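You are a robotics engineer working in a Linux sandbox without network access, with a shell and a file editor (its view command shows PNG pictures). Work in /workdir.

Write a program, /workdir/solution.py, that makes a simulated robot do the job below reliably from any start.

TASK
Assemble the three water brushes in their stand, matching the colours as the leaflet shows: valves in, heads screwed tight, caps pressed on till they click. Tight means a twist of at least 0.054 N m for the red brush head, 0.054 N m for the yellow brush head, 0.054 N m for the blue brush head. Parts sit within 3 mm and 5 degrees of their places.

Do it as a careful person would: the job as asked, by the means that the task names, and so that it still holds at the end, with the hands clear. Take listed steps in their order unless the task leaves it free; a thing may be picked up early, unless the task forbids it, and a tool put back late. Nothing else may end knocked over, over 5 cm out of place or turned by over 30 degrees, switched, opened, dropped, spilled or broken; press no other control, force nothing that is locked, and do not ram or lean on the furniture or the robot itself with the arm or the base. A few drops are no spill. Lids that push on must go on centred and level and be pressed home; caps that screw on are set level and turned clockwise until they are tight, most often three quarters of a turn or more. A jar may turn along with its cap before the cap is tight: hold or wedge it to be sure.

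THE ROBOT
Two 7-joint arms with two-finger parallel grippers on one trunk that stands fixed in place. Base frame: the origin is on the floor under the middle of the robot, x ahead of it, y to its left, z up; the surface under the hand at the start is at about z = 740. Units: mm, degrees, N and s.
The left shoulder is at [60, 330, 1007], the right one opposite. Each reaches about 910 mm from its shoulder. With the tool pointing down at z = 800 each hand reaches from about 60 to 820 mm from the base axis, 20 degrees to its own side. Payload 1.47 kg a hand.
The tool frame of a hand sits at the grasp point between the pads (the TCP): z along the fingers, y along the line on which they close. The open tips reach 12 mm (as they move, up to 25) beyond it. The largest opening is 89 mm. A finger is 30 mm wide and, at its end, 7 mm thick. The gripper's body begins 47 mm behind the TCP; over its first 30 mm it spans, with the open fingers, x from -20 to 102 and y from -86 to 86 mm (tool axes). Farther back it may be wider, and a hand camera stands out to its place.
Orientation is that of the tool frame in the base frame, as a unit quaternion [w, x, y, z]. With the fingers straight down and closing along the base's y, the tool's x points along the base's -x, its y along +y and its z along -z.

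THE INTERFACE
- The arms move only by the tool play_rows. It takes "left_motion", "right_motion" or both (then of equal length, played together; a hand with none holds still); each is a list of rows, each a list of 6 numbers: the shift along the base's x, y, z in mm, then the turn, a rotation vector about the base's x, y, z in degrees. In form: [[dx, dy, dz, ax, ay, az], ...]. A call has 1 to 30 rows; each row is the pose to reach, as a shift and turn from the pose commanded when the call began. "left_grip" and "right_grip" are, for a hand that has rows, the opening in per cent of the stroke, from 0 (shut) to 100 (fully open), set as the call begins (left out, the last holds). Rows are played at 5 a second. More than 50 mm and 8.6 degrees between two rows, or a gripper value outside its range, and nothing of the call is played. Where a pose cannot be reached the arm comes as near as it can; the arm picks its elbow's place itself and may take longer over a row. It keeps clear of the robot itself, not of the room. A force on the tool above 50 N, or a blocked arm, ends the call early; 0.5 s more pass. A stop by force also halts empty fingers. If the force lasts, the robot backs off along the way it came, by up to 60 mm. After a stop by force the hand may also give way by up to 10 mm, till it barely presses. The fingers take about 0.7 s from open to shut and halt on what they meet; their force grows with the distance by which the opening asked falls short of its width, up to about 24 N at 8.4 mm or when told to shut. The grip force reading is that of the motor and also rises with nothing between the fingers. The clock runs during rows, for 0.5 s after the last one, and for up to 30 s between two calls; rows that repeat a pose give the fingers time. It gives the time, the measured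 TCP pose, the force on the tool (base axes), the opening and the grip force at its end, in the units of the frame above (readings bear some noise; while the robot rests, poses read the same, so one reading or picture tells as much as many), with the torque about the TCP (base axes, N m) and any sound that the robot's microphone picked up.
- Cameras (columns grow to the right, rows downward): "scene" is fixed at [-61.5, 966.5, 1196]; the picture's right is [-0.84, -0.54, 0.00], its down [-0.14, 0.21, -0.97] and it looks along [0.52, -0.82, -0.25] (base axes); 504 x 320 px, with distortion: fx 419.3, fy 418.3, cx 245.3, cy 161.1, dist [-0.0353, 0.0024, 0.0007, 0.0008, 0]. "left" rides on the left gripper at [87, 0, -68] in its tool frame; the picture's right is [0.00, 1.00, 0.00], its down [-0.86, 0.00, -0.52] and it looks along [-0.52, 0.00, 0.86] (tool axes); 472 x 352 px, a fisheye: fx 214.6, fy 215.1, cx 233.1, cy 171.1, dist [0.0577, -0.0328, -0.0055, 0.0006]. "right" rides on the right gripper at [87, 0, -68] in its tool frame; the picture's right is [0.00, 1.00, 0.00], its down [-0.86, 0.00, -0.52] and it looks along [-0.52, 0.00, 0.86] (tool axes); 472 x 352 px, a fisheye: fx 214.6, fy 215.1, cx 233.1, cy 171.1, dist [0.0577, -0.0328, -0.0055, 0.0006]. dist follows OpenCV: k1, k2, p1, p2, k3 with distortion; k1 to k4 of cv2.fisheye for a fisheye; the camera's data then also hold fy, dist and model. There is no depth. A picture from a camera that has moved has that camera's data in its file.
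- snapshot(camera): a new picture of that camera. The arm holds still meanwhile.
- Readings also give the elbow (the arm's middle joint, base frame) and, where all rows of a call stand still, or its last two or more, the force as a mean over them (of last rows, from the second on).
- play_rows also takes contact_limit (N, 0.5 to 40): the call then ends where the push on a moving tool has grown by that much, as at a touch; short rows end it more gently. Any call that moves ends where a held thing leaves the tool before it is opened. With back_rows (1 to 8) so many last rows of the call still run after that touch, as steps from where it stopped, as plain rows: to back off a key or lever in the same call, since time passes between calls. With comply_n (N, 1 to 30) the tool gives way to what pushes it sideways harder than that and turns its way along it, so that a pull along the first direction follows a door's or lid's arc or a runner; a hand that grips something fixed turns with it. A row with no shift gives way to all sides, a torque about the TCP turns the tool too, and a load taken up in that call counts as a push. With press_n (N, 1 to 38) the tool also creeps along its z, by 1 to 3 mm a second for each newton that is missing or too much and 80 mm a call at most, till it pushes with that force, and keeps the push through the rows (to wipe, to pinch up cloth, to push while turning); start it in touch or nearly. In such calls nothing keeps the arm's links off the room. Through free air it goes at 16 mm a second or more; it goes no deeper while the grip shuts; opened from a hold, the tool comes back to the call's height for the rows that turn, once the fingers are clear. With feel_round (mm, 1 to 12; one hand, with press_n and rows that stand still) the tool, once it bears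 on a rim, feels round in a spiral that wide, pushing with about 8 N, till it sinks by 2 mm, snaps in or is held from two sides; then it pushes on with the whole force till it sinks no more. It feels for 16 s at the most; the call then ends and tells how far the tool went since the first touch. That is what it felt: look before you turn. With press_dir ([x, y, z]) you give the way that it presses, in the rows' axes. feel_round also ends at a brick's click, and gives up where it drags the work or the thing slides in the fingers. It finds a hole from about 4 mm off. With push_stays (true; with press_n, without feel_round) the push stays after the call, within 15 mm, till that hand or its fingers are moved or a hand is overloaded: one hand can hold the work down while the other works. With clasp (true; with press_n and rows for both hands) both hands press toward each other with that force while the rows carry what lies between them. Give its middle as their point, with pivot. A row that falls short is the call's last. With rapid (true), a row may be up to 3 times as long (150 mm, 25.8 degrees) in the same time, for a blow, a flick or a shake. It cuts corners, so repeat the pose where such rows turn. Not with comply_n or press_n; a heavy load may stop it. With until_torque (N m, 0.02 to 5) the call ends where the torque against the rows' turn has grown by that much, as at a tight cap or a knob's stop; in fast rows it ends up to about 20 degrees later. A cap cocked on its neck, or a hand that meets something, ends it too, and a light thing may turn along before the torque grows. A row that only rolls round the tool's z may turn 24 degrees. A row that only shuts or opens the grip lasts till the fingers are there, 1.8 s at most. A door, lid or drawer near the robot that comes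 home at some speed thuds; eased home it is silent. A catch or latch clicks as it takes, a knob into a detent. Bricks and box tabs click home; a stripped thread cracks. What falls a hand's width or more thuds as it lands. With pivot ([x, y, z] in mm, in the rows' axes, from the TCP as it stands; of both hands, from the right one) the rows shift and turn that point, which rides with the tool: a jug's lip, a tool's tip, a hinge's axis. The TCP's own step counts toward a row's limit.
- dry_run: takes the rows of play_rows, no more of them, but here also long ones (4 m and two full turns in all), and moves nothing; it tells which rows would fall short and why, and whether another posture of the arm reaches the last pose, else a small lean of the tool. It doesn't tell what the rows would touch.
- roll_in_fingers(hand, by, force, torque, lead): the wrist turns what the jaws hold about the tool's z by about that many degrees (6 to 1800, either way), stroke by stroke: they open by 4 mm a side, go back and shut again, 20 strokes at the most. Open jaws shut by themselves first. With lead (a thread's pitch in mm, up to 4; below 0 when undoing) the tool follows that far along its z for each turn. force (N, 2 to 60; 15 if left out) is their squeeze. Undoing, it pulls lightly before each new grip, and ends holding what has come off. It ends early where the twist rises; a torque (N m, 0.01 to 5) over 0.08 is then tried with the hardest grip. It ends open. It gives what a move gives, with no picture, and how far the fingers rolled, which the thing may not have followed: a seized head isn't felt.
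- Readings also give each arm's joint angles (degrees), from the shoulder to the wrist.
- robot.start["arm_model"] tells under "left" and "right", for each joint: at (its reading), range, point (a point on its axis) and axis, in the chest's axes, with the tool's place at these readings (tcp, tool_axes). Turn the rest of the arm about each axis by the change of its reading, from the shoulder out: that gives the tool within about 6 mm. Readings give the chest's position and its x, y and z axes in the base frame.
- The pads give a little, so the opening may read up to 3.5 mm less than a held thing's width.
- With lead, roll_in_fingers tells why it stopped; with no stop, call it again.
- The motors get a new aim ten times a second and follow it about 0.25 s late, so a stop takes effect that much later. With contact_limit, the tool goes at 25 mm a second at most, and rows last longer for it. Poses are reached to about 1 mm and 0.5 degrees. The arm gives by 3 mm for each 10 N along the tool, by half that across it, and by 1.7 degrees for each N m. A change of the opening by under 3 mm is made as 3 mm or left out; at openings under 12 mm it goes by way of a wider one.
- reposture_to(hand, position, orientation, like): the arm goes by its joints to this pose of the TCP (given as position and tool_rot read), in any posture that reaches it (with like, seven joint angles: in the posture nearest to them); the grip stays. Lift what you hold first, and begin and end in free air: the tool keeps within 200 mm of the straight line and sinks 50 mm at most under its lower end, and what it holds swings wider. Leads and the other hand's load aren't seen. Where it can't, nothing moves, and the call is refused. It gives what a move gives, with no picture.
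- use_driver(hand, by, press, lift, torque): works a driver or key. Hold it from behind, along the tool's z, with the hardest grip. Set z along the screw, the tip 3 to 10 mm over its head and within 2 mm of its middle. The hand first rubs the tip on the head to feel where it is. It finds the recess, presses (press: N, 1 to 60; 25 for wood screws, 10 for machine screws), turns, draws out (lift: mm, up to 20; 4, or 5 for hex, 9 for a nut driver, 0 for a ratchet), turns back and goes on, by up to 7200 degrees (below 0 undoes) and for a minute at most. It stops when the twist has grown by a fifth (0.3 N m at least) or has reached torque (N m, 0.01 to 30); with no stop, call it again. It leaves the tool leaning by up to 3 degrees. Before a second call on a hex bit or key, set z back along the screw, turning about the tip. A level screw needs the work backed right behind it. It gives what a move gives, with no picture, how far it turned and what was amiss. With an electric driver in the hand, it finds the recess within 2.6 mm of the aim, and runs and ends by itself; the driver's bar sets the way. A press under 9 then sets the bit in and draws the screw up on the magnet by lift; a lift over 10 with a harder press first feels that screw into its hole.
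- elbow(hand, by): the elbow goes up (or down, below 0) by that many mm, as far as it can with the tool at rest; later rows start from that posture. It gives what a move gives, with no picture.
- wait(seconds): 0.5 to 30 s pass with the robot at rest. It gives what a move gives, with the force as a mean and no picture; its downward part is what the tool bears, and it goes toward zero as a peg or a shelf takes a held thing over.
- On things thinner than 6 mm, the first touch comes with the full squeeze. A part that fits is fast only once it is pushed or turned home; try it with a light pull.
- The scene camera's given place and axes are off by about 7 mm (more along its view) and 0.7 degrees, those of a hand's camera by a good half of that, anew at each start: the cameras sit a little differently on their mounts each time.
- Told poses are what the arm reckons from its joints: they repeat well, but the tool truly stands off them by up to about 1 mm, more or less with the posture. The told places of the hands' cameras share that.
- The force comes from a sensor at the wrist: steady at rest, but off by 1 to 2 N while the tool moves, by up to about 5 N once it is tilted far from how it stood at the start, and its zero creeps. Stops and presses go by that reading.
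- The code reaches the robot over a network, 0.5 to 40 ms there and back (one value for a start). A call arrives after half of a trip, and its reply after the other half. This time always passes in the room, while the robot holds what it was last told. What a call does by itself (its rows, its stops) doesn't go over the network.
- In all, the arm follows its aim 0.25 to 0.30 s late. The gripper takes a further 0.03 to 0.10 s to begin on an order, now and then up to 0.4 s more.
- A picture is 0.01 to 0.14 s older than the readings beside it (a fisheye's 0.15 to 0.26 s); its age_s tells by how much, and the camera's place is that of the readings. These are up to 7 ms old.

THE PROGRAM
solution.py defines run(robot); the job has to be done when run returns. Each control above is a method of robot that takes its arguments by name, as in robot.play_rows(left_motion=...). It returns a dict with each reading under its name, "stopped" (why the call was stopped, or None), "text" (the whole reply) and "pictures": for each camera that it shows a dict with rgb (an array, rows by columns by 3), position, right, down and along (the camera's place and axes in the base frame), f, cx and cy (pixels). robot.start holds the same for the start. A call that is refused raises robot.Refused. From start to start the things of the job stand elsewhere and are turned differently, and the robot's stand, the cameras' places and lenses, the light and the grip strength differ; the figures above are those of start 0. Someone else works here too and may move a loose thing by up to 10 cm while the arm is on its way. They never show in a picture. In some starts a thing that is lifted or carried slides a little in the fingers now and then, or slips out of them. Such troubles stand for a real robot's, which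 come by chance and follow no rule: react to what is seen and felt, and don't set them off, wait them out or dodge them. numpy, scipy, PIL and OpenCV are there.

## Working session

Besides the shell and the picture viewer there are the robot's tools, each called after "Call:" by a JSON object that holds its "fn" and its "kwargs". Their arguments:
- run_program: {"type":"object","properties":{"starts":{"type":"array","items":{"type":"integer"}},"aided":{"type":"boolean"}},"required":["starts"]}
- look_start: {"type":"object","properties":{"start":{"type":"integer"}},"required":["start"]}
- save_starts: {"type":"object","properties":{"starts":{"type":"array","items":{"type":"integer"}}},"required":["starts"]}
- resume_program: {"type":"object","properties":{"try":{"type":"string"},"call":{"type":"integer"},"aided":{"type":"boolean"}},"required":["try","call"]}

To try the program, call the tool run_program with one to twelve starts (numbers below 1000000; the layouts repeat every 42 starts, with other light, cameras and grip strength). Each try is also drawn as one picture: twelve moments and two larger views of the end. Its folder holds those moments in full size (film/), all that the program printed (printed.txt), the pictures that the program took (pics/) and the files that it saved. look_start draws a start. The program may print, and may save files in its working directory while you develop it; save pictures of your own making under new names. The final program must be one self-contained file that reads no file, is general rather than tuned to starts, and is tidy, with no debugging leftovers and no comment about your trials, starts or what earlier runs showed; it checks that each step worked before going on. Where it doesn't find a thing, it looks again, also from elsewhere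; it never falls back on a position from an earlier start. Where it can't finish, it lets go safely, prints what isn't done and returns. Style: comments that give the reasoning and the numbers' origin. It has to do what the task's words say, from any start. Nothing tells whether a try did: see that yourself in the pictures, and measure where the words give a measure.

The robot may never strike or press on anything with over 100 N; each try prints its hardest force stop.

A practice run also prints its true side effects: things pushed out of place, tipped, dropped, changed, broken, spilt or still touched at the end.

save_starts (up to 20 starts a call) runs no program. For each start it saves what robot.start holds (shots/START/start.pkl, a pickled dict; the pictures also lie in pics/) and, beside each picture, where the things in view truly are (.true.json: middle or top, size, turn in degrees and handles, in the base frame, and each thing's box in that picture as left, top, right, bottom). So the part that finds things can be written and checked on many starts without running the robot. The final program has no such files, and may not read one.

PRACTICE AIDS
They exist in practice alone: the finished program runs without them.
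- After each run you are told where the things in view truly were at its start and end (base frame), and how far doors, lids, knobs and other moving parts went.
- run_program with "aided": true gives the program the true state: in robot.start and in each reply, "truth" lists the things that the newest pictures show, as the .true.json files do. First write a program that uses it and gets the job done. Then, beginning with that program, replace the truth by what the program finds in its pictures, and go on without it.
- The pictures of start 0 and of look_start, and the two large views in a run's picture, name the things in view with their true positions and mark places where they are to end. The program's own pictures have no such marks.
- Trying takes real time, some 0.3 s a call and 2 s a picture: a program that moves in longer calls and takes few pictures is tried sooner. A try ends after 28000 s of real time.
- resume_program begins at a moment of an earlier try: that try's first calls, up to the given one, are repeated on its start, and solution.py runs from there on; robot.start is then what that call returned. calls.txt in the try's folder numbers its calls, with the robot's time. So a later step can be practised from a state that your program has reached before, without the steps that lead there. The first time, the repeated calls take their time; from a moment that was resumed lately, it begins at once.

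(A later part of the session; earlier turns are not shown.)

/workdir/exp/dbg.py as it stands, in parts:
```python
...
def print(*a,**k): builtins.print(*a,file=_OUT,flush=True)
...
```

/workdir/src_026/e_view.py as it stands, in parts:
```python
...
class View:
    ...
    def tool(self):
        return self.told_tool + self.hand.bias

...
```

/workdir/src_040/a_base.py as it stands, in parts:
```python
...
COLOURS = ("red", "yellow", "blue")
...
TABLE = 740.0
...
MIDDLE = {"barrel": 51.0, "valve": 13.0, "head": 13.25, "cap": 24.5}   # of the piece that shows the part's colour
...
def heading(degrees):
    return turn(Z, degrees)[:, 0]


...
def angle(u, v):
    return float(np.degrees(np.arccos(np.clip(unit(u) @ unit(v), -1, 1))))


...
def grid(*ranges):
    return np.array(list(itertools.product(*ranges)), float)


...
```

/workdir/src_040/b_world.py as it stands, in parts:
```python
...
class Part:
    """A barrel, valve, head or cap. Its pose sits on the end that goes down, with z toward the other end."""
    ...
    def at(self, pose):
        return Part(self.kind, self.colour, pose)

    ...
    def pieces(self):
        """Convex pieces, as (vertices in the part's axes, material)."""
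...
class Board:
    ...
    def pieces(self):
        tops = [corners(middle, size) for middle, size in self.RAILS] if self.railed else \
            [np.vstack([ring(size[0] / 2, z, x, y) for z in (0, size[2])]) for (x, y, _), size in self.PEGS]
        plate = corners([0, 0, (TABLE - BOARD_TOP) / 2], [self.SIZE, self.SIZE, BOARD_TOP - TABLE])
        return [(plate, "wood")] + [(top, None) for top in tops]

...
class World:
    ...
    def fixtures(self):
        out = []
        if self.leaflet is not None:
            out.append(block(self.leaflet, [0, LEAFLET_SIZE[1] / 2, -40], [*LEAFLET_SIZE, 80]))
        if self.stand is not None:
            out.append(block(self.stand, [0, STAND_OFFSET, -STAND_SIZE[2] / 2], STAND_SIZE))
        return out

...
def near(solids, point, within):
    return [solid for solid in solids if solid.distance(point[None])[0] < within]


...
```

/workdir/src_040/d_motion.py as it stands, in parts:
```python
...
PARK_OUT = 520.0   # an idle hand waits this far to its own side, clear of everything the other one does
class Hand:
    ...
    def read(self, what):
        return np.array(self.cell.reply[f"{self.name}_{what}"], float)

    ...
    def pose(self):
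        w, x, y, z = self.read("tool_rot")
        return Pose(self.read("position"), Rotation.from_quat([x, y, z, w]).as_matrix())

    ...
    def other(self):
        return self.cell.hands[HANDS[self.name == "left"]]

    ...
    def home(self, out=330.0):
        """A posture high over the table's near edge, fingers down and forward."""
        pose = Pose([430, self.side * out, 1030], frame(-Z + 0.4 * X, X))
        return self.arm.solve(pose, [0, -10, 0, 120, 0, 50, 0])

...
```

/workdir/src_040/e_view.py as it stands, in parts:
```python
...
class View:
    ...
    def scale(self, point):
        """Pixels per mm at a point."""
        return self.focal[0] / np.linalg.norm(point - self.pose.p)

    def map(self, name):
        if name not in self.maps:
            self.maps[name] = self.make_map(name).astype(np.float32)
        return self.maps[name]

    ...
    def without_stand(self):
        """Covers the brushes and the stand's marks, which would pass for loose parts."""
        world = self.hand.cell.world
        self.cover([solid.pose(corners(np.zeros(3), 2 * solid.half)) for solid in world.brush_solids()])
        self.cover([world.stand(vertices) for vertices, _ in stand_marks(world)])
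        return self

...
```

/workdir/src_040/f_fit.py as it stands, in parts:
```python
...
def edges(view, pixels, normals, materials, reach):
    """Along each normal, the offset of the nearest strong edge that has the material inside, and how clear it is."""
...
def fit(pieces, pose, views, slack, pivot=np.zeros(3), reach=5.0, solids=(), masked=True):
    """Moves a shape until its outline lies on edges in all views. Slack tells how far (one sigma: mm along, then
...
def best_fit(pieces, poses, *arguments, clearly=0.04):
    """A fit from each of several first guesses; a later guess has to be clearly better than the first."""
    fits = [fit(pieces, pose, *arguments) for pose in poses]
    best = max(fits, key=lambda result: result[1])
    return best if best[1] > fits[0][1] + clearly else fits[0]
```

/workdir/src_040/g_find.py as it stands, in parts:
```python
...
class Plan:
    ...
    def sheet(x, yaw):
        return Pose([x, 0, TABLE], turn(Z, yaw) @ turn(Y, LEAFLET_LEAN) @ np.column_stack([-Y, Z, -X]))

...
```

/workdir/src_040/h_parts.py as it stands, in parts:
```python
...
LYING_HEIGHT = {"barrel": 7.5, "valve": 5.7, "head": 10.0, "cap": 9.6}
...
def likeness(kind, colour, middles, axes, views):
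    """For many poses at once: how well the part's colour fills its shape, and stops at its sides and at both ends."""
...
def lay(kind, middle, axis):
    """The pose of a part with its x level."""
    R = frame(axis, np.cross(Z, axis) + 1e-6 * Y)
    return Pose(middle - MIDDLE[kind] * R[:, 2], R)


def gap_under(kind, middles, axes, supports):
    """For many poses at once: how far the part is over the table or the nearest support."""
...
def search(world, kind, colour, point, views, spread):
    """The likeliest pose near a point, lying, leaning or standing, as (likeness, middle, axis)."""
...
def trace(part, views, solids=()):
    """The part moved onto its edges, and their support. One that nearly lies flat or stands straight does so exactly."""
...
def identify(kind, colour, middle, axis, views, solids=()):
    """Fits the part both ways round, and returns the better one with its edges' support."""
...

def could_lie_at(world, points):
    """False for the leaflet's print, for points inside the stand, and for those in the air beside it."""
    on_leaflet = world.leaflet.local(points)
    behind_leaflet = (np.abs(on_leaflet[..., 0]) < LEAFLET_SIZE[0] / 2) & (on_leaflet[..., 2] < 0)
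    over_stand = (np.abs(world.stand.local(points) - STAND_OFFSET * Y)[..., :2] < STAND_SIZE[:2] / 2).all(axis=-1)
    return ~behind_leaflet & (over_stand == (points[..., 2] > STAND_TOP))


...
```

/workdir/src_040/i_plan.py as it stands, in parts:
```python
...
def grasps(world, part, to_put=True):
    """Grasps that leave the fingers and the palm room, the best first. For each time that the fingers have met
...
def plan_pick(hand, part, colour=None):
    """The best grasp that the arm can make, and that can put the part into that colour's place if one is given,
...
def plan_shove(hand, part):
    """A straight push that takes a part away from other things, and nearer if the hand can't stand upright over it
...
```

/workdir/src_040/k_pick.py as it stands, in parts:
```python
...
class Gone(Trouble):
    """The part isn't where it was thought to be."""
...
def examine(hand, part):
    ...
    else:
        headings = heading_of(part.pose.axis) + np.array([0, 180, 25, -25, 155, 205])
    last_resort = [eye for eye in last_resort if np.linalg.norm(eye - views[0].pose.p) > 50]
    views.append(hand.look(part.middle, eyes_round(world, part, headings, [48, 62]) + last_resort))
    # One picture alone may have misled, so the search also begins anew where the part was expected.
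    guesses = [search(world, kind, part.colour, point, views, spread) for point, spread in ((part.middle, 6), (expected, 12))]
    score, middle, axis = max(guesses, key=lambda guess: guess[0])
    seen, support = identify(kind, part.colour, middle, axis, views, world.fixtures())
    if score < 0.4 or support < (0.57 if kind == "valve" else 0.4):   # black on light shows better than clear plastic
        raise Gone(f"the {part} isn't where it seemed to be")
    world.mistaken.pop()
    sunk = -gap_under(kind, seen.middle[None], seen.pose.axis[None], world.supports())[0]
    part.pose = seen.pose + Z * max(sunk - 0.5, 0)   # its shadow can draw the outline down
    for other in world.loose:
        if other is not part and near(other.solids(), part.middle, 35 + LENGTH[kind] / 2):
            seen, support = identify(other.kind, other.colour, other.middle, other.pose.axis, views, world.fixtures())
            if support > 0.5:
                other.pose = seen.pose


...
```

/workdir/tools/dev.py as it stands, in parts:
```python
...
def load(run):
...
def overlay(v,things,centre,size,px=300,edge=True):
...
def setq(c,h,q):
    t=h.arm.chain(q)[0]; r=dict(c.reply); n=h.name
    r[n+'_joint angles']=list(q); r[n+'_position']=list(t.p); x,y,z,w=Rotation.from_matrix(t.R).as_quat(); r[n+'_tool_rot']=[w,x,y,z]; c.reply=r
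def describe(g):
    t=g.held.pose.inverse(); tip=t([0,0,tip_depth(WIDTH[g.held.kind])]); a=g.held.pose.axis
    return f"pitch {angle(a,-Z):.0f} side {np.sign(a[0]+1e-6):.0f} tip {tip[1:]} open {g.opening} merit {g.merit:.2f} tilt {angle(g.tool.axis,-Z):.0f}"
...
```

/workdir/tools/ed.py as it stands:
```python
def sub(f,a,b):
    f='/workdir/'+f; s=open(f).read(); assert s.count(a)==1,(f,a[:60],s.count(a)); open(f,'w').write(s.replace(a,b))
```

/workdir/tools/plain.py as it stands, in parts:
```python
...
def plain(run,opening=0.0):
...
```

View /workdir/v/176.png

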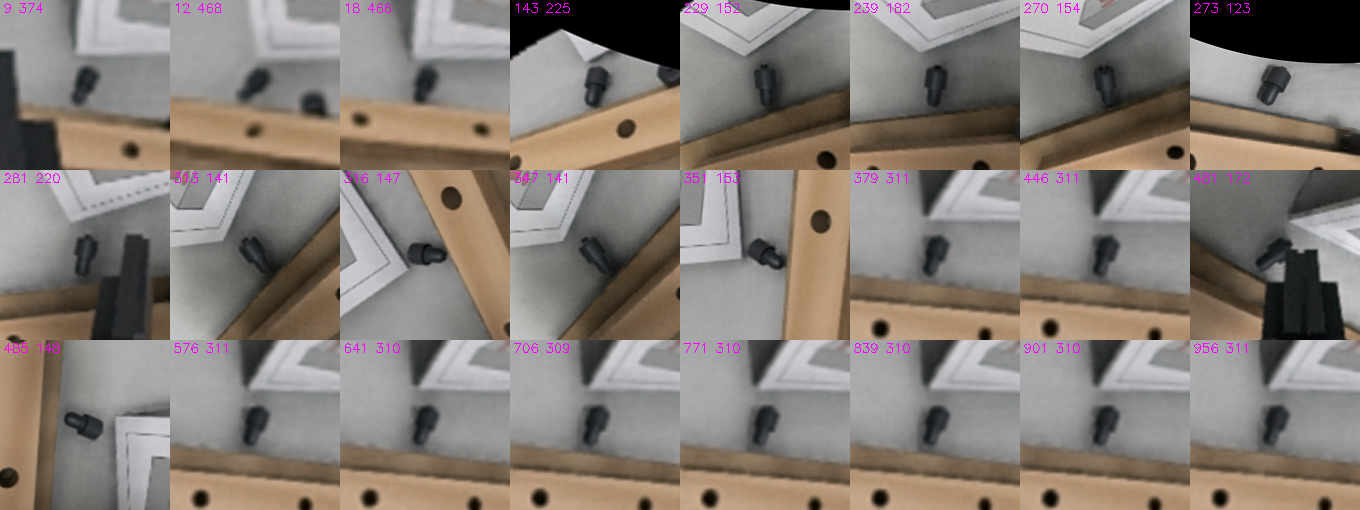

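View /workdir/v/186.png

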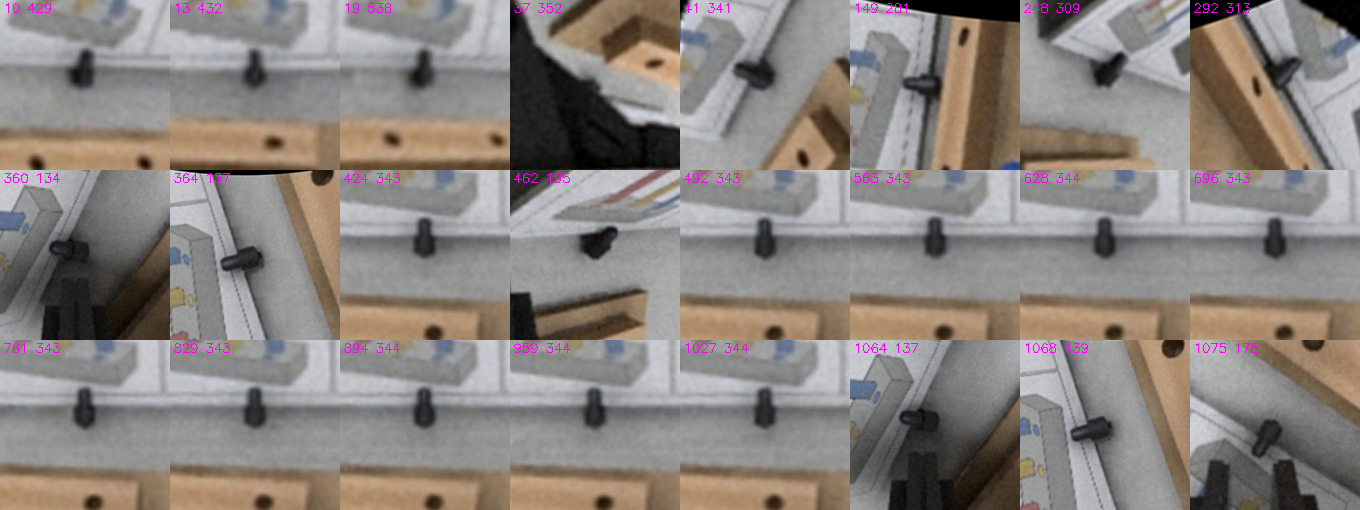

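```bash
cd /workdir; export OMP_NUM_THREADS=1; cat > exp/r13.py <<'EOF'
exec(open('/workdir/tools/plain.py').read())
ims=[]
for run,P,pairs in (('040_start176',[758,237,746.],[(313,316),(347,351),(481,485)]),('040_start186',[770,75,748.],[(360,364),(1064,1068)])):
    c,V,sv=plain(run); w=c.world; P=np.array(P); N={v.n:v for v in V}
    for pr in pairs:
        views=[N[n] for n in pr]
        for v in views[:1]: print(pr,'first',search(w,'valve',None,P,[v],12))
        score,m,a=search(w,'valve',None,P,views,6)
        seen,sup=identify('valve',None,m,a,views,w.fixtures())
        print(pr,round(score,2),m,a,'->',round(sup,2),seen.middle,seen.pose.axis,[round(fit(seen.pieces(),seen.pose,[v],np.zeros(6),reach=1.5,solids=w.fixtures())[1],2) for v in views])
        for v in views:
            ims.append(overlay(v,[seen],P,60,220))
            rgb=v.maps['rgb']; v.maps['rgb']=np.dstack([v.map('black')*255+1]*3).astype(np.float32); ims.append(overlay(v,[],P,60,220)); v.maps['rgb']=rgb
sheet(ims,8)
EOF
python exp/r13.py
```

```text
left True [-2.76 -2.6  -7.61]
right True [-1.69 -0.29  4.13]
(313, 316) first (np.float64(0.7223707124023787), array([747.43, 239.24, 745.27]), array([ 0.11, -0.99, -0.  ]))
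(313, 316) 0.71 [749.73 233.49 753.75] [-0.25 -0.09  0.97] -> 0.52 [749.23 235.15 753.7 ] [ 0.05 -0.27  0.96] [0.34, 0.61]
(347, 351) first (np.float64(0.7718915965957667), array([747.43, 232.34, 754.03]), array([ 0.28, -0.3 ,  0.91]))
(347, 351) 0.63 [748.74 233.18 757.03] [-0.01 -0.18  0.98] -> 0.52 [749.09 233.85 757.31] [ 0.19 -0.61  0.77] [0.35, 0.65]
(481, 485) first (np.float64(0.7650996493745109), array([763.26, 226.73, 745.94]), array([-0.02, -1.  ,  0.02]))
(481, 485) 0.58 [757.51 237.9  746.06] [ 0.91 -0.41 -0.1 ] -> 0.99 [759.52 236.21 745.64] [ 0.9  -0.44 -0.  ] [0.97, 1.0]
left True [-2.8   3.02 -1.09]
right True [-4.3  -5.62 -0.52]
(360, 364) first (np.float64(0.6181131601155393), array([772.34,  72.37, 752.1 ]), array([-0.03, -0.2 ,  0.98]))
(360, 364) 0.53 [770.28  74.7  746.5 ] [-1.   -0.   -0.04] -> 0.92 [770.8   74.99 748.3 ] [-0.73  0.03 -0.68] [0.84, 0.97]
(1064, 1068) first (np.float64(0.594230156592641), array([768.44,  72.17, 751.97]), array([-0.35, -0.18,  0.92]))
(1064, 1068) 0.57 [765.21  77.33 753.18] [-0.06 -0.05  1.  ] -> 0.48 [768.25  75.59 750.07] [0. 0. 1.] [0.46, 0.5]
```

View /workdir/v/a.png

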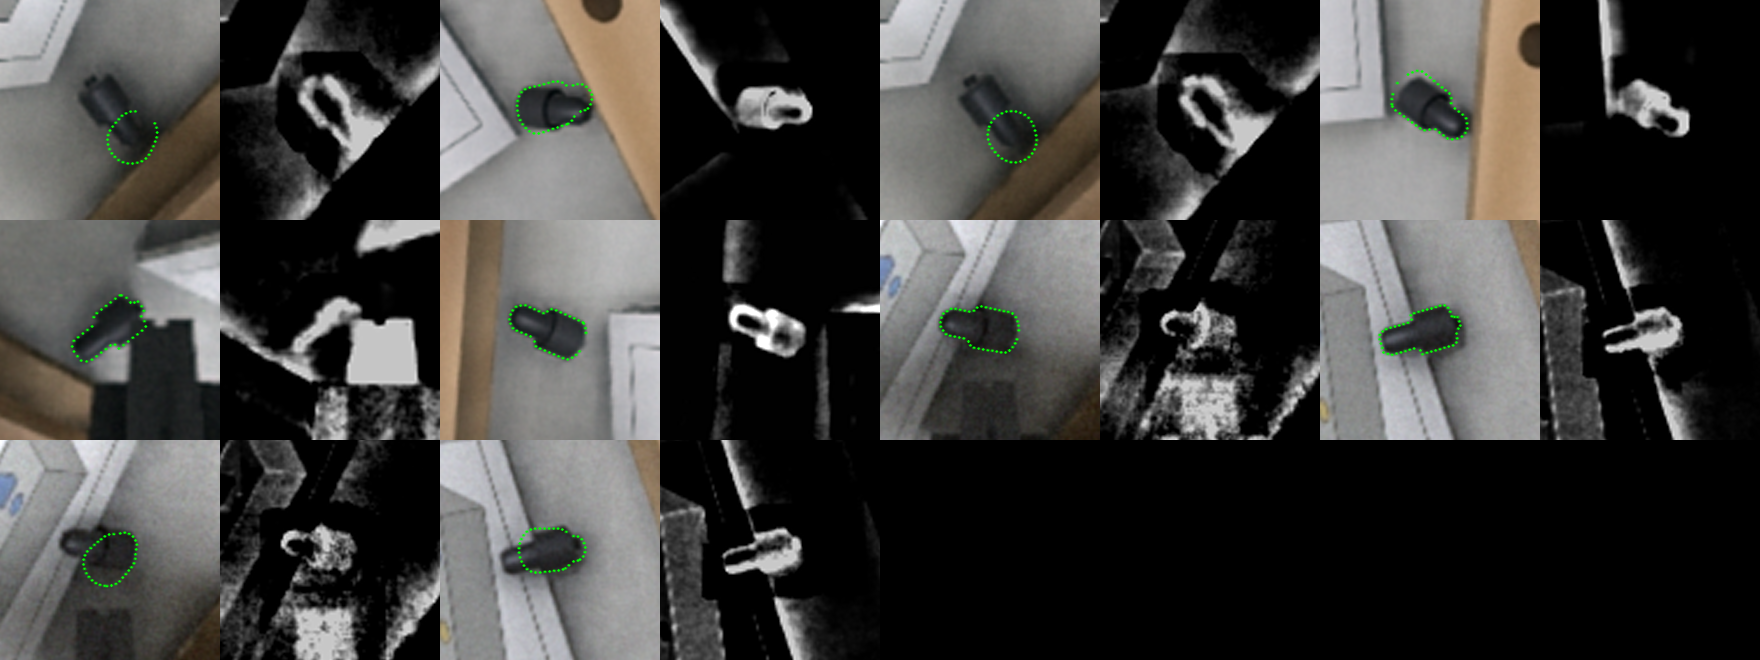

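```bash
cd /workdir; export OMP_NUM_THREADS=1; cat > exp/collect3.py <<'EOF'
import glob,re,pickle,numpy as np
out=[]
for f in sorted(glob.glob('/workdir/runs/0[23]*/trace.txt')):
    run=f.split('/')[-2]
    if int(run[:3])<25 or int(run[:3])>34: continue
    L=open(f).read().split('\n'); items=[]
    for i,l in enumerate(L):
        m=re.match(r'EXAMINE (?:(\w+) )?(valve|cap|head|barrel) (left|right) t=\S+ \[(.*)\]',l)
        if m and m.group(2)=='valve':
            pics=[];res=None
            for k in L[i+1:i+12]:
                mm=re.match(r'  pic (\d+) examine',k)
                if mm: pics.append(int(mm.group(1)))
                if 'examined' in k or 'snap' in k: res=k; break
            if len(pics)==2: items.append((np.array(m.group(4).split(),float),pics,res))
    if not items: continue
    try: log=pickle.load(open(f[:-9]+'log.pkl','rb'))['log']
    except Exception as e: print(run,e); continue
    for exp,pics,res in items:
        out.append(dict(run=run,expected=exp,entries=[log[p] for p in pics],ok='examined' in (res or ''),pics=pics))
print(len(out),sum(o['ok'] for o in out))
pickle.dump(out,open('/workdir/sv/valves3.pkl','wb'))
EOF
python exp/collect3.py; ls -la sv | tail -5
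```

```text
287 265
-rw-r--r--  1 agent agent   8562476 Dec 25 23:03 031_start40.pkl
-rw-r--r--  1 agent agent   8561317 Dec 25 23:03 031_start48.pkl
-rw-r--r--  1 agent agent   8561175 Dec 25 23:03 031_start6.pkl
-rw-r--r--  1 agent agent   8561585 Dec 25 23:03 031_start90.pkl
-rw-r--r--  1 agent agent 295735207 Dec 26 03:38 valves3.pkl
```

```bash
cd /workdir; export OMP_NUM_THREADS=1; cat > exp/r14.py <<'EOF'
exec(open('/workdir/tools/plain.py').read())
part_,parts=int(sys.argv[1]),2
def old(w,views,expected):
    score,middle,axis=search(w,'valve',None,expected,views[:1],12)
    first=middle if score>0.4 else expected
    score,middle,axis=max([search(w,'valve',None,p,views,s) for p,s in((first,6),(expected,12))],key=lambda g:g[0])
    return (score,*identify('valve',None,middle,axis,views,w.fixtures()))
def by_edges(w,views,point):
    supports=near(w.supports(),point,40)
    poses=[(point+shift,heading(yaw)) for shift in grid(*[range(-12,13,6)]*2,[0]) for yaw in range(0,360,45)]
    middles,axes=np.array(poses).transpose(1,0,2)
    middles[:,2]=TABLE+LYING_HEIGHT['valve']
    for _ in range(4): middles[:,2]-=np.minimum(gap_under('valve',middles,axes,supports),0)
    like=likeness('valve',None,middles,axes,views); order=np.argsort(-like); res=[]
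    for rank,i in enumerate(order[:100]):
        p=Part('valve',None,lay('valve',middles[i],axes[i]))
        pose,s=fit(p.pieces(),p.pose,views,[3,2,3,15,15,3],MIDDLE['valve']*Z,4*views[0].scale(point),w.fixtures()); res.append((s,rank,p.at(pose)))
    out=[]
    for n in (25,50,100):
        s,rank,p=max(res[:n],key=lambda r:r[0]); seen,sup=identify('valve',None,p.middle,p.pose.axis,views,w.fixtures())
        out.append((s,rank,seen,sup,likeness('valve',None,seen.middle[None],seen.pose.axis[None],views)[0]))
    return out
def err(p,T):
    ts=[t for t in T or [] if 'valve' in t['name'] and 'centre' in t]
    if not ts: return 99,0
    m=p.pose(11*Z); t=min(ts,key=lambda t:np.linalg.norm(m-t['centre'])); return min(np.linalg.norm(m-t['centre']),99),angle(p.pose.axis,Z)-t['tilt']
cases=[]
D=pickle.load(open('/workdir/sv/valves3.pkl','rb'))
for d in D[part_::parts]:
    if d['entries'][0]['truth'] is None: continue
    c,h,v0=at(d['entries'][0],0); c,h,v1=at(d['entries'][1],0)
    cases.append((d['run']+str(d['pics']),c.world,[v0.without_stand(),v1.without_stand()],d['expected'],(v0.truth or [])+(v1.truth or [])))
if part_==0:
  for run,P,tilt,pairs in (('040_start176',[758,237,746.],90,[(313,316),(347,351),(481,485)]),('040_start186',[772,74,750.],133,[(360,364),(1064,1068)])):
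    c,V,sv=plain(run); N={v.n:v for v in V}
    for pr in pairs: cases.append((run+str(pr),c.world,[N[n] for n in pr],np.array(P)+[-3,2,3],[dict(name='valve',centre=P,tilt=tilt)]))
R=[]
for name,w,views,expected,T in cases:
    score,seen,sup=old(w,views,expected); e=err(seen,T); R.append((score,sup,*e))
    if sup<0.85 or e[0]>3.5 or abs(e[1])>25 or score<0.4:
        t=time.time(); o=by_edges(w,views,expected)
        print(f'{name:28s} old {score:.2f} {sup:.2f} err {e[0]:.0f}/{e[1]:.0f} |',' | '.join(f'{s:.2f} r{r} {su:.2f} L{l:.2f} {err(p,T)[0]:.0f}/{err(p,T)[1]:.0f}' for s,r,p,su,l in o),f'{time.time()-t:.1f}s',flush=True)
print(len(R),np.percentile([r[1] for r in R],[10,25,50,75]))
EOF
(python exp/r14.py 0 > v/r14_0.txt 2>&1 &  python exp/r14.py 1 > v/r14_1.txt 2>&1; wait); cat v/r14_0.txt v/r14_1.txt | sort -k5,5 | cut -c1-170
```

```text
Still running in the background as job /tmp/bash_jobs.1000/6c09f9bea5fd (pid 13202).
```

```bash
cd /workdir; cat v/r14_0.txt v/r14_1.txt | cut -c1-170
```

```text
left True [-2.76 -2.6  -7.61]
right True [-1.69 -0.29  4.13]
left True [-2.8   3.02 -1.09]
right True [-4.3  -5.62 -0.52]
025_start27[38, 39]          old 0.48 0.22 err 93/-0 | 0.27 r2 0.30 L0.30 93/-0 | 0.27 r2 0.30 L0.30 93/-0 | 0.27 r2 0.30 L0.30 93/-0 6.4s
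025_start33[44, 45]          old 0.84 0.80 err 1/0 | 0.47 r7 0.55 L0.47 6/0 | 0.47 r7 0.55 L0.47 6/0 | 0.47 r7 0.55 L0.47 6/0 5.0s
025_start36[46, 47]          old 0.98 0.68 err 1/0 | 0.66 r0 0.68 L0.95 1/0 | 0.66 r0 0.68 L0.95 1/0 | 0.66 r0 0.68 L0.95 1/0 6.3s
025_start38[61, 62]          old 0.85 0.79 err 0/0 | 0.54 r22 0.79 L0.81 0/0 | 0.54 r22 0.79 L0.81 0/0 | 0.59 r86 0.68 L0.79 1/0 6.4s
025_start9[41, 42]           old 0.82 0.79 err 0/0 | 0.56 r3 0.79 L0.80 0/0 | 0.56 r3 0.79 L0.80 0/0 | 0.56 r3 0.79 L0.80 0/0 8.6s
026_start126[44, 45]         old 0.84 0.75 err 1/0 | 0.44 r3 0.66 L0.74 3/16 | 0.44 r3 0.66 L0.74 3/16 | 0.44 r3 0.66 L0.74 3/16 7.9s
026_start130[40, 41]         old 0.00 0.04 err 99/-90 | 0.11 r2 0.10 L0.00 99/0 | 0.11 r2 0.10 L0.00 99/0 | 0.11 r2 0.10 L0.00 99/0 9.0s
026_start139[52, 53]         old 0.92 0.75 err 1/0 | 0.80 r0 0.74 L0.82 1/0 | 0.80 r0 0.74 L0.82 1/0 | 0.80 r0 0.74 L0.82 1/0 9.0s
027_start138[75, 76]         old 0.75 0.81 err 1/0 | 0.56 r7 0.80 L0.61 1/0 | 0.56 r7 0.80 L0.61 1/0 | 0.56 r7 0.80 L0.61 1/0 9.1s
027_start140[231, 232]       old 0.81 0.84 err 0/0 | 0.51 r2 0.83 L0.75 0/0 | 0.51 r2 0.83 L0.75 0/0 | 0.51 r2 0.83 L0.75 0/0 8.3s
027_start141[59, 60]         old 0.54 0.53 err 6/21 | 0.98 r11 0.99 L0.42 1/0 | 0.98 r11 0.99 L0.42 1/0 | 0.99 r85 0.99 L0.42 1/0 7.7s
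027_start141[68, 69]         old 0.70 0.81 err 1/1 | 0.83 r3 0.82 L0.60 1/1 | 0.83 r3 0.82 L0.60 1/1 | 0.83 r3 0.82 L0.60 1/1 7.2s
027_start142[69, 70]         old 0.47 0.51 err 1/0 | 0.38 r5 0.40 L0.30 2/0 | 0.38 r5 0.40 L0.30 2/0 | 0.38 r5 0.40 L0.30 2/0 6.9s
027_start144[172, 173]       old 0.50 0.34 err 99/90 | 0.52 r1 0.55 L0.45 99/90 | 0.52 r1 0.55 L0.45 99/90 | 0.52 r1 0.55 L0.45 99/90 7.6s
027_start144[204, 205]       old 0.64 0.38 err 99/90 | 0.65 r11 0.69 L0.39 99/90 | 0.65 r11 0.69 L0.39 99/90 | 0.67 r56 0.73 L0.56 99/50 9.0s
027_start144[236, 237]       old 0.22 0.12 err 99/90 | 0.18 r24 0.20 L0.07 99/90 | 0.18 r24 0.20 L0.07 99/90 | 0.20 r71 0.19 L0.03 99/90 9.3s
027_start144[268, 269]       old 0.70 0.26 err 99/90 | 0.63 r8 0.67 L0.45 99/90 | 0.63 r8 0.67 L0.45 99/90 | 0.63 r8 0.67 L0.45 99/90 7.3s
027_start146[137, 138]       old 0.43 0.46 err 99/0 | 0.39 r5 0.40 L0.31 99/90 | 0.39 r5 0.40 L0.31 99/90 | 0.39 r5 0.40 L0.31 99/90 7.7s
027_start146[183, 184]       old 0.23 0.23 err 99/90 | 0.28 r3 0.27 L0.14 99/90 | 0.30 r38 0.31 L0.18 99/90 | 0.30 r38 0.31 L0.18 99/90 7.9s
027_start147[32, 33]         old 0.84 0.85 err 1/0 | 0.55 r10 0.85 L0.77 1/0 | 0.55 r10 0.85 L0.77 1/0 | 0.55 r10 0.85 L0.77 1/0 8.4s
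027_start147[47, 48]         old 0.81 0.82 err 0/0 | 0.53 r2 0.49 L0.51 5/0 | 0.53 r2 0.49 L0.51 5/0 | 0.53 r2 0.49 L0.51 5/0 7.8s
027_start151[40, 41]         old 0.81 0.81 err 0/0 | 0.58 r13 0.72 L0.74 1/0 | 0.58 r13 0.72 L0.74 1/0 | 0.58 r13 0.72 L0.74 1/0 7.1s
027_start151[52, 53]         old 0.79 0.83 err 1/0 | 0.52 r4 0.73 L0.73 1/0 | 0.52 r4 0.73 L0.73 1/0 | 0.52 r4 0.73 L0.73 1/0 7.3s
028_start154[38, 39]         old 0.74 0.48 err 5/0 | 0.46 r2 0.59 L0.55 1/0 | 0.46 r2 0.59 L0.55 1/0 | 0.47 r60 0.39 L0.25 9/90 7.3s
028_start158[55, 56]         old 0.89 0.84 err 0/0 | 0.47 r3 0.64 L0.67 2/16 | 0.49 r28 0.84 L0.88 0/0 | 0.49 r28 0.84 L0.88 0/0 5.5s
028_start160[38, 39]         old 0.80 0.82 err 1/0 | 0.46 r22 0.50 L0.56 4/0 | 0.47 r43 0.83 L0.77 1/0 | 0.47 r43 0.83 L0.77 1/0 5.8s
032_start164[54, 55]         old 0.67 0.72 err 2/0 | 0.50 r14 0.70 L0.58 2/0 | 0.54 r28 0.70 L0.58 2/0 | 0.56 r68 0.70 L0.58 2/0 5.5s
032_start170[54, 55]         old 0.95 0.82 err 1/0 | 0.51 r0 0.82 L0.91 1/0 | 0.51 r0 0.82 L0.91 1/0 | 0.51 r0 0.82 L0.91 1/0 5.7s
032_start6[75, 76]           old 0.08 0.00 err 81/-0 | 0.01 r14 0.01 L0.02 71/0 | 0.01 r27 0.01 L0.02 77/-90 | 0.01 r27 0.01 L0.02 77/-90 7.9s
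040_start176(313, 316)       old 0.69 0.49 err 11/-74 | 0.68 r1 0.89 L0.46 1/0 | 0.90 r47 0.89 L0.46 1/0 | 0.90 r47 0.89 L0.46 1/0 6.1s
040_start176(347, 351)       old 0.63 0.48 err 12/-72 | 0.69 r20 0.67 L0.47 5/0 | 0.69 r20 0.67 L0.47 5/0 | 0.90 r61 0.89 L0.33 1/-0 5.6s
040_start186(360, 364)       old 0.54 0.38 err 18/-133 | 0.72 r2 0.92 L0.53 1/1 | 0.72 r2 0.92 L0.53 1/1 | 0.72 r2 0.92 L0.53 1/1 6.4s
025_start27[46, 47]          old 0.92 0.83 err 1/0 | 0.85 r12 0.82 L0.92 1/0 | 0.85 r12 0.82 L0.92 1/0 | 0.85 r12 0.82 L0.92 1/0 6.6s
025_start32[47, 48]          old 0.69 0.77 err 1/0 | 0.56 r13 0.75 L0.52 1/0 | 0.56 r13 0.75 L0.52 1/0 | 0.56 r13 0.75 L0.52 1/0 7.4s
025_start36[38, 39]          old 0.00 0.23 err 87/0 | 0.20 r1 0.24 L0.00 87/0 | 0.23 r25 0.25 L-0.00 82/-0 | 0.25 r58 0.24 L0.00 72/0 5.9s
025_start36[52, 53]          old 0.62 0.39 err 14/-90 | 0.98 r13 0.98 L0.71 1/0 | 0.98 r13 0.98 L0.71 1/0 | 0.98 r13 0.98 L0.71 1/0 7.4s
025_start38[55, 56]          old 0.78 0.85 err 0/0 | 0.53 r9 0.85 L0.66 1/0 | 0.53 r9 0.85 L0.66 1/0 | 0.53 r9 0.85 L0.66 1/0 8.4s
025_start40[51, 52]          old 0.75 0.75 err 2/0 | 0.58 r4 0.77 L0.62 2/0 | 0.58 r4 0.77 L0.62 2/0 | 0.58 r4 0.77 L0.62 2/0 6.9s
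026_start127[44, 45]         old 0.78 0.84 err 1/0 | 0.47 r20 0.84 L0.74 1/0 | 0.53 r31 0.84 L0.74 1/0 | 0.53 r31 0.84 L0.74 1/0 6.3s
026_start129[32, 33]         old 0.69 0.81 err 1/0 | 0.51 r19 0.80 L0.62 1/0 | 0.51 r19 0.80 L0.62 1/0 | 0.51 r19 0.80 L0.62 1/0 7.0s
026_start129[44, 45]         old 0.75 0.84 err 0/0 | 0.83 r0 0.84 L0.68 0/0 | 0.83 r0 0.84 L0.68 0/0 | 0.83 r0 0.84 L0.68 0/0 7.0s
026_start130[34, 35]         old 0.70 0.78 err 2/0 | 0.39 r18 0.78 L0.43 2/0 | 0.39 r18 0.78 L0.43 2/0 | 0.45 r65 0.78 L0.43 2/0 7.5s
026_start130[59, 60]         old 0.76 0.69 err 3/-0 | 0.89 r0 0.88 L0.62 1/0 | 0.89 r0 0.88 L0.62 1/0 | 0.89 r0 0.88 L0.62 1/0 8.2s
026_start131[53, 54]         old 0.77 0.84 err 2/0 | 0.84 r1 0.85 L0.77 2/-0 | 0.84 r34 0.84 L0.76 2/-0 | 0.84 r34 0.84 L0.76 2/-0 8.6s
026_start134[38, 39]         old 0.80 0.71 err 1/0 | 0.56 r0 0.69 L0.72 1/0 | 0.56 r0 0.69 L0.72 1/0 | 0.56 r0 0.69 L0.72 1/0 8.6s
026_start136[38, 39]         old 0.86 0.73 err 1/0 | 0.51 r13 0.72 L0.83 1/0 | 0.51 r13 0.72 L0.83 1/0 | 0.51 r13 0.72 L0.83 1/0 8.5s
026_start137[53, 54]         old 0.82 0.83 err 1/0 | 0.82 r24 0.83 L0.73 1/0 | 0.82 r24 0.83 L0.73 1/0 | 0.82 r24 0.83 L0.73 1/0 9.4s
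026_start139[44, 45]         old 0.61 0.33 err 99/45 | 0.56 r12 1.00 L0.16 99/90 | 0.57 r35 0.49 L0.16 99/-0 | 0.57 r35 0.49 L0.16 99/-0 8.2s
026_start83[44, 45]          old 0.61 0.48 err 6/-90 | 0.96 r0 0.97 L0.54 0/0 | 0.96 r0 0.97 L0.54 0/0 | 0.97 r74 0.97 L0.54 0/0 8.2s
027_start138[69, 70]         old 0.79 0.84 err 0/0 | 0.55 r3 0.84 L0.65 0/0 | 0.55 r3 0.84 L0.65 0/0 | 0.55 r3 0.84 L0.65 0/0 8.8s
027_start140[237, 238]       old 0.64 0.82 err 1/0 | 0.52 r4 0.82 L0.43 1/0 | 0.66 r43 0.73 L0.42 1/14 | 0.66 r43 0.73 L0.42 1/14 7.8s
027_start141[77, 78]         old 0.00 0.00 err 78/-0 | 0.00 r0 0.00 L0.00 80/0 | 0.00 r48 0.00 L0.00 76/0 | 0.00 r48 0.00 L0.00 76/0 8.4s
027_start144[156, 157]       old 0.48 0.04 err 99/0 | 0.29 r7 0.36 L0.23 99/90 | 0.33 r32 0.68 L-0.03 99/0 | 0.33 r32 0.68 L-0.03 99/0 8.8s
027_start144[188, 189]       old 0.47 0.34 err 99/0 | 0.62 r6 0.67 L0.13 99/90 | 0.62 r6 0.67 L0.13 99/90 | 0.62 r6 0.67 L0.13 99/90 9.5s
027_start144[220, 221]       old 0.25 0.18 err 99/-93 | 0.24 r0 0.25 L0.17 99/-3 | 0.24 r38 0.23 L0.17 99/-3 | 0.24 r38 0.23 L0.17 99/-3 7.8s
027_start144[252, 253]       old 0.38 0.16 err 35/-93 | 0.25 r0 0.22 L0.15 28/-3 | 0.25 r0 0.22 L0.15 28/-3 | 0.25 r0 0.22 L0.15 28/-3 7.9s
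027_start145[65, 66]         old 0.00 0.23 err 86/-0 | 0.22 r22 0.23 L0.00 90/-0 | 0.27 r30 0.32 L-0.00 94/-0 | 0.27 r30 0.32 L-0.00 94/-0 7.4s
027_start146[45, 46]         old 0.77 0.84 err 1/0 | 0.48 r4 0.84 L0.52 1/0 | 0.48 r4 0.84 L0.52 1/0 | 0.48 r4 0.84 L0.52 1/0 7.0s
027_start146[64, 65]         old 0.54 0.85 err 0/0 | 0.56 r4 0.86 L0.49 0/0 | 0.57 r47 0.84 L0.49 0/0 | 0.57 r47 0.84 L0.49 0/0 7.5s
027_start146[121, 122]       old 0.51 0.27 err 99/90 | 0.47 r21 0.52 L0.41 99/0 | 0.50 r42 0.47 L0.35 99/90 | 0.50 r42 0.47 L0.35 99/90 8.4s
027_start146[153, 154]       old 0.51 0.20 err 99/90 | 0.42 r24 0.52 L0.45 99/180 | 0.42 r38 0.67 L0.45 99/180 | 0.95 r98 0.92 L0.25 99/90 7.2s
027_start146[199, 200]       old 0.46 0.26 err 99/90 | 0.36 r18 0.48 L0.23 99/0 | 0.36 r18 0.48 L0.23 99/0 | 0.36 r18 0.48 L0.23 99/0 6.7s
027_start149[38, 39]         old 0.72 0.47 err 3/0 | 0.51 r18 0.54 L0.60 5/59 | 0.53 r35 0.64 L0.46 4/0 | 0.53 r35 0.64 L0.46 4/0 6.8s
027_start151[46, 47]         old 0.80 0.80 err 0/0 | 0.50 r2 0.80 L0.58 0/0 | 0.50 r2 0.80 L0.58 0/0 | 0.50 r2 0.80 L0.58 0/0 7.1s
028_start158[61, 62]         old 0.83 0.68 err 0/0 | 0.52 r8 0.66 L0.66 1/0 | 0.52 r8 0.66 L0.66 1/0 | 0.52 r8 0.66 L0.66 1/0 6.0s
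028_start159[38, 39]         old 0.80 0.79 err 0/0 | 0.50 r8 0.59 L0.54 5/49 | 0.50 r43 0.47 L0.38 5/90 | 0.50 r43 0.47 L0.38 5/90 5.5s
028_start161[47, 48]         old 0.53 0.80 err 2/0 | 0.81 r0 0.81 L0.51 2/0 | 0.81 r0 0.81 L0.51 2/0 | 0.81 r0 0.81 L0.51 2/0 6.9s
032_start164[45, 46]         old 0.78 0.85 err 1/0 | 0.53 r1 0.85 L0.73 1/0 | 0.53 r1 0.85 L0.73 1/0 | 0.54 r72 0.85 L0.73 1/0 8.0s
032_start166[36, 37]         old 0.79 0.81 err 1/0 | 0.47 r3 0.81 L0.78 1/0 | 0.47 r3 0.81 L0.78 1/0 | 0.47 r3 0.81 L0.78 1/0 8.0s
032_start166[54, 55]         old 0.73 0.84 err 1/0 | 0.60 r22 0.83 L0.64 1/0 | 0.60 r22 0.83 L0.64 1/0 | 0.60 r22 0.83 L0.64 1/0 6.2s
032_start168[54, 55]         old 0.65 0.71 err 2/0 | 0.45 r0 0.44 L0.60 4/51 | 0.45 r0 0.44 L0.60 4/51 | 0.45 r0 0.44 L0.60 4/51 7.1s
032_start171[36, 37]         old 0.76 0.84 err 0/0 | 0.50 r1 0.84 L0.70 0/0 | 0.50 r1 0.84 L0.70 0/0 | 0.52 r51 0.84 L0.70 0/0 5.8s
032_start171[54, 55]         old 0.75 0.80 err 0/-0 | 0.80 r20 0.79 L0.72 1/-0 | 0.80 r20 0.79 L0.72 1/-0 | 0.80 r20 0.79 L0.72 1/-0 8.7s
```

```bash
cd /workdir; export OMP_NUM_THREADS=1; pkill -f r14.py; tail -2 v/r14_0.txt | cut -c1-170; python - <<'EOF'
exec(open('tools/ed.py').read())
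sub('src/h_parts.py','''def could_lie_at(world, points):''','''def valve_by_edges(world, point, views):
    """A valve's sheen, or a shadow beside it, can mislead the search by colour. This lays one down every way round near
    a point and goes by its edges. Returns it if they leave no doubt, else None: other dark things reach 0.7."""
    places = grid(*[range(-12, 13, 6)] * 2, [TABLE + LYING_HEIGHT["valve"] - point[2]]) + point
    middles, axes = np.array([(place, heading(yaw)) for place in places for yaw in range(0, 360, 45)]).transpose(1, 0, 2)
    for _ in range(4):   # up onto whatever is there
        middles[:, 2] -= np.minimum(gap_under("valve", middles, axes, near(world.supports(), point, 40)), 0)
    guesses = [lay("valve", middles[i], axes[i]) for i in np.argsort(-likeness("valve", None, middles, axes, views))[:100]]
    pivot, solids = MIDDLE["valve"] * Z, world.fixtures()
    pose, _ = best_fit(Part("valve", None, None).pieces(), guesses, views, [3, 2, 3, 15, 15, 3], pivot, 4 * views[0].scale(point), solids)
    valve, support = identify("valve", None, pose(pivot), pose.axis, views, solids)
    return valve if support > 0.8 and likeness("valve", None, valve.middle[None], valve.pose.axis[None], views)[0] > 0.3 else None


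def could_lie_at(world, points):''')
sub('src/k_pick.py','''    if score < 0.4 or support < (0.57 if kind == "valve" else 0.4):   # black on light shows better than clear plastic
        raise Gone(f"the {part} isn't where it seemed to be")
''','''    if score < 0.4 or support < (0.57 if kind == "valve" else 0.4):   # black on light shows better than clear plastic
        seen = None
    if kind == "valve" and (seen is None or support < 0.75):
        seen = valve_by_edges(world, expected, views) or seen
    if seen is None:
        raise Gone(f"the {part} isn't where it seemed to be")
''')
EOF
cat > exp/r15.py <<'EOF'
exec(open('/workdir/tools/plain.py').read())
for run,P,pairs in (('040_start176',[758,237,746.],[(313,316),(347,351)]),('040_start186',[770,75,748.],[(360,364),(1064,1068)])):
    c,V,sv=plain(run); w=c.world; P=np.array(P); N={v.n:v for v in V}; h=c.hands['left']
    for pr in pairs:
        for d in ([-3,2,3],[5,-4,-2],[-6,-5,6]):
            t=time.time(); p=valve_by_edges(w,P+d,[N[n] for n in pr]); print(pr,d,p and (p.middle,p.pose.axis),round(time.time()-t,1))
            if p: got=p
    got.pose=got.pose+Z*max(-gap_under('valve',got.middle[None],got.pose.axis[None],w.supports())[0]-0.5,0)
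    w.built={k:['barrel'] for k in COLOURS}; w.loose=[got]
    setq(c,h,h.home()); setq(c,h.other,h.other.home(PARK_OUT))
    for col in ('blue',None):
        r=plan_pick(h,got,col); print(col,len(grasps(w,got,col is not None)),r and (describe(r[0]),r[0].tool.axis,r[0].tool.R[:,1]))
    r=plan_shove(h,got); print('  shove',r and (r[1].p,r[1].axis,r[1].R[:,1],r[2]))
EOF
python exp/r15.py
```

```text
040_start176(347, 351)       old 0.63 0.48 err 12/-72 | 0.69 r20 0.67 L0.47 5/0 | 0.69 r20 0.67 L0.47 5/0 | 0.90 r61 0.89 L0.33 1/-0 5.6s
040_start186(360, 364)       old 0.54 0.38 err 18/-133 | 0.72 r2 0.92 L0.53 1/1 | 0.72 r2 0.92 L0.53 1/1 | 0.72 r2 0.92 L0.53 1/1 6.4s
left True [-2.76 -2.6  -7.61]
right True [-1.69 -0.29  4.13]
(313, 316) [-3, 2, 3] (array([758.99, 236.34, 745.51]), array([ 0.9 , -0.45, -0.  ])) 3.8
(313, 316) [5, -4, -2] (array([759.03, 236.34, 745.48]), array([ 0.9 , -0.45, -0.  ])) 3.9
(313, 316) [-6, -5, 6] (array([759.05, 236.35, 745.48]), array([ 0.9 , -0.44, -0.  ])) 4.0
(347, 351) [-3, 2, 3] (array([759.24, 236.31, 745.44]), array([ 0.89, -0.45,  0.  ])) 6.0
(347, 351) [5, -4, -2] (array([759.23, 236.32, 745.43]), array([ 0.9 , -0.45,  0.  ])) 5.1
(347, 351) [-6, -5, 6] (array([759.23, 236.31, 745.44]), array([ 0.9 , -0.45,  0.  ])) 5.5
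blue 0 None
None 12 ('pitch 135 side 1 tip [ 6.75 25.  ] open 20.4 merit 0.24 tilt 45', array([ 0.63, -0.32, -0.71]), array([-0.45, -0.9 ,  0.  ]))
  shove (array([742.48, 215.16, 768.79]), array([ 0.37, -0.05, -0.93]), array([ 0.83, -0.44,  0.35]), array([0.45, 0.9 , 0.  ]))
left True [-2.8   3.02 -1.09]
right True [-4.3  -5.62 -0.52]
(360, 364) [-3, 2, 3] (array([770.81,  74.97, 748.26]), array([-0.72,  0.02, -0.69])) 5.2
(360, 364) [5, -4, -2] (array([770.8 ,  74.99, 748.3 ]), array([-0.73,  0.03, -0.69])) 5.2
(360, 364) [-6, -5, 6] (array([770.78,  74.98, 748.3 ]), array([-0.73,  0.03, -0.68])) 4.8
(1064, 1068) [-3, 2, 3] (array([771.08,  74.98, 747.95]), array([-0.72,  0.03, -0.69])) 5.8
(1064, 1068) [5, -4, -2] (array([771.1 ,  74.97, 747.86]), array([-0.72,  0.02, -0.69])) 5.3
(1064, 1068) [-6, -5, 6] (array([771.09,  74.97, 747.87]), array([-0.72,  0.02, -0.7 ])) 6.0
blue 0 None
None 23 ('pitch 80 side -1 tip [-1.5  1. ] open 20.4 merit 1.08 tilt 54', array([ 0.81, -0.03, -0.59]), array([-0.03, -1.  ,  0.  ]))
  shove (array([765.91,  58.16, 769.91]), array([ 0.54, -0.19, -0.82]), array([0.83, 0.28, 0.48]), array([-0.23,  0.97,  0.  ]))
```

```bash
cd /workdir; ls; diff -r src src_040; cat build.sh; wc -l src/*
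```

```text
__pycache__
build.sh
exp
pics
runs
shots
solution.py
solution_029.py
solution_033.py
solution_040.py
src
src_021
src_023
src_024
src_025
src_026
src_027
src_028
src_029
src_033
src_040
start0
sv
tools
trace.txt
v
diff -r src/h_parts.py src_040/h_parts.py
151,164d150
< def valve_by_edges(world, point, views):
<     """A valve's sheen, or a shadow beside it, can mislead the search by colour. This lays one down every way round near
<     a point and goes by its edges. Returns it if they leave no doubt, else None: other dark things reach 0.7."""
<     places = grid(*[range(-12, 13, 6)] * 2, [TABLE + LYING_HEIGHT["valve"] - point[2]]) + point
<     middles, axes = np.array([(place, heading(yaw)) for place in places for yaw in range(0, 360, 45)]).transpose(1, 0, 2)
<     for _ in range(4):   # up onto whatever is there
<         middles[:, 2] -= np.minimum(gap_under("valve", middles, axes, near(world.supports(), point, 40)), 0)
<     guesses = [lay("valve", middles[i], axes[i]) for i in np.argsort(-likeness("valve", None, middles, axes, views))[:100]]
<     pivot, solids = MIDDLE["valve"] * Z, world.fixtures()
<     pose, _ = best_fit(Part("valve", None, None).pieces(), guesses, views, [3, 2, 3, 15, 15, 3], pivot, 4 * views[0].scale(point), solids)
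<     valve, support = identify("valve", None, pose(pivot), pose.axis, views, solids)
<     return valve if support > 0.8 and likeness("valve", None, valve.middle[None], valve.pose.axis[None], views)[0] > 0.3 else None
< 
< 
diff -r src/k_pick.py src_040/k_pick.py
47,50d46
<         seen = None
<     if kind == "valve" and (seen is None or support < 0.75):
<         seen = valve_by_edges(world, expected, views) or seen
<     if seen is None:
#!/bin/sh
# build.sh [extra files]: concatenates src and the extras into solution.py
cd /workdir && cat src/*.py "$@" > solution.py && python -m py_compile solution.py && wc -l solution.py
   128 src/a_base.py
   190 src/b_world.py
   128 src/c_arm.py
   261 src/d_motion.py
   108 src/e_view.py
   100 src/f_fit.py
   177 src/g_find.py
   216 src/h_parts.py
   237 src/i_plan.py
    86 src/j_survey.py
   165 src/k_pick.py
   134 src/l_put.py
   107 src/m_fasten.py
   197 src/n_job.py
  2234 total
```

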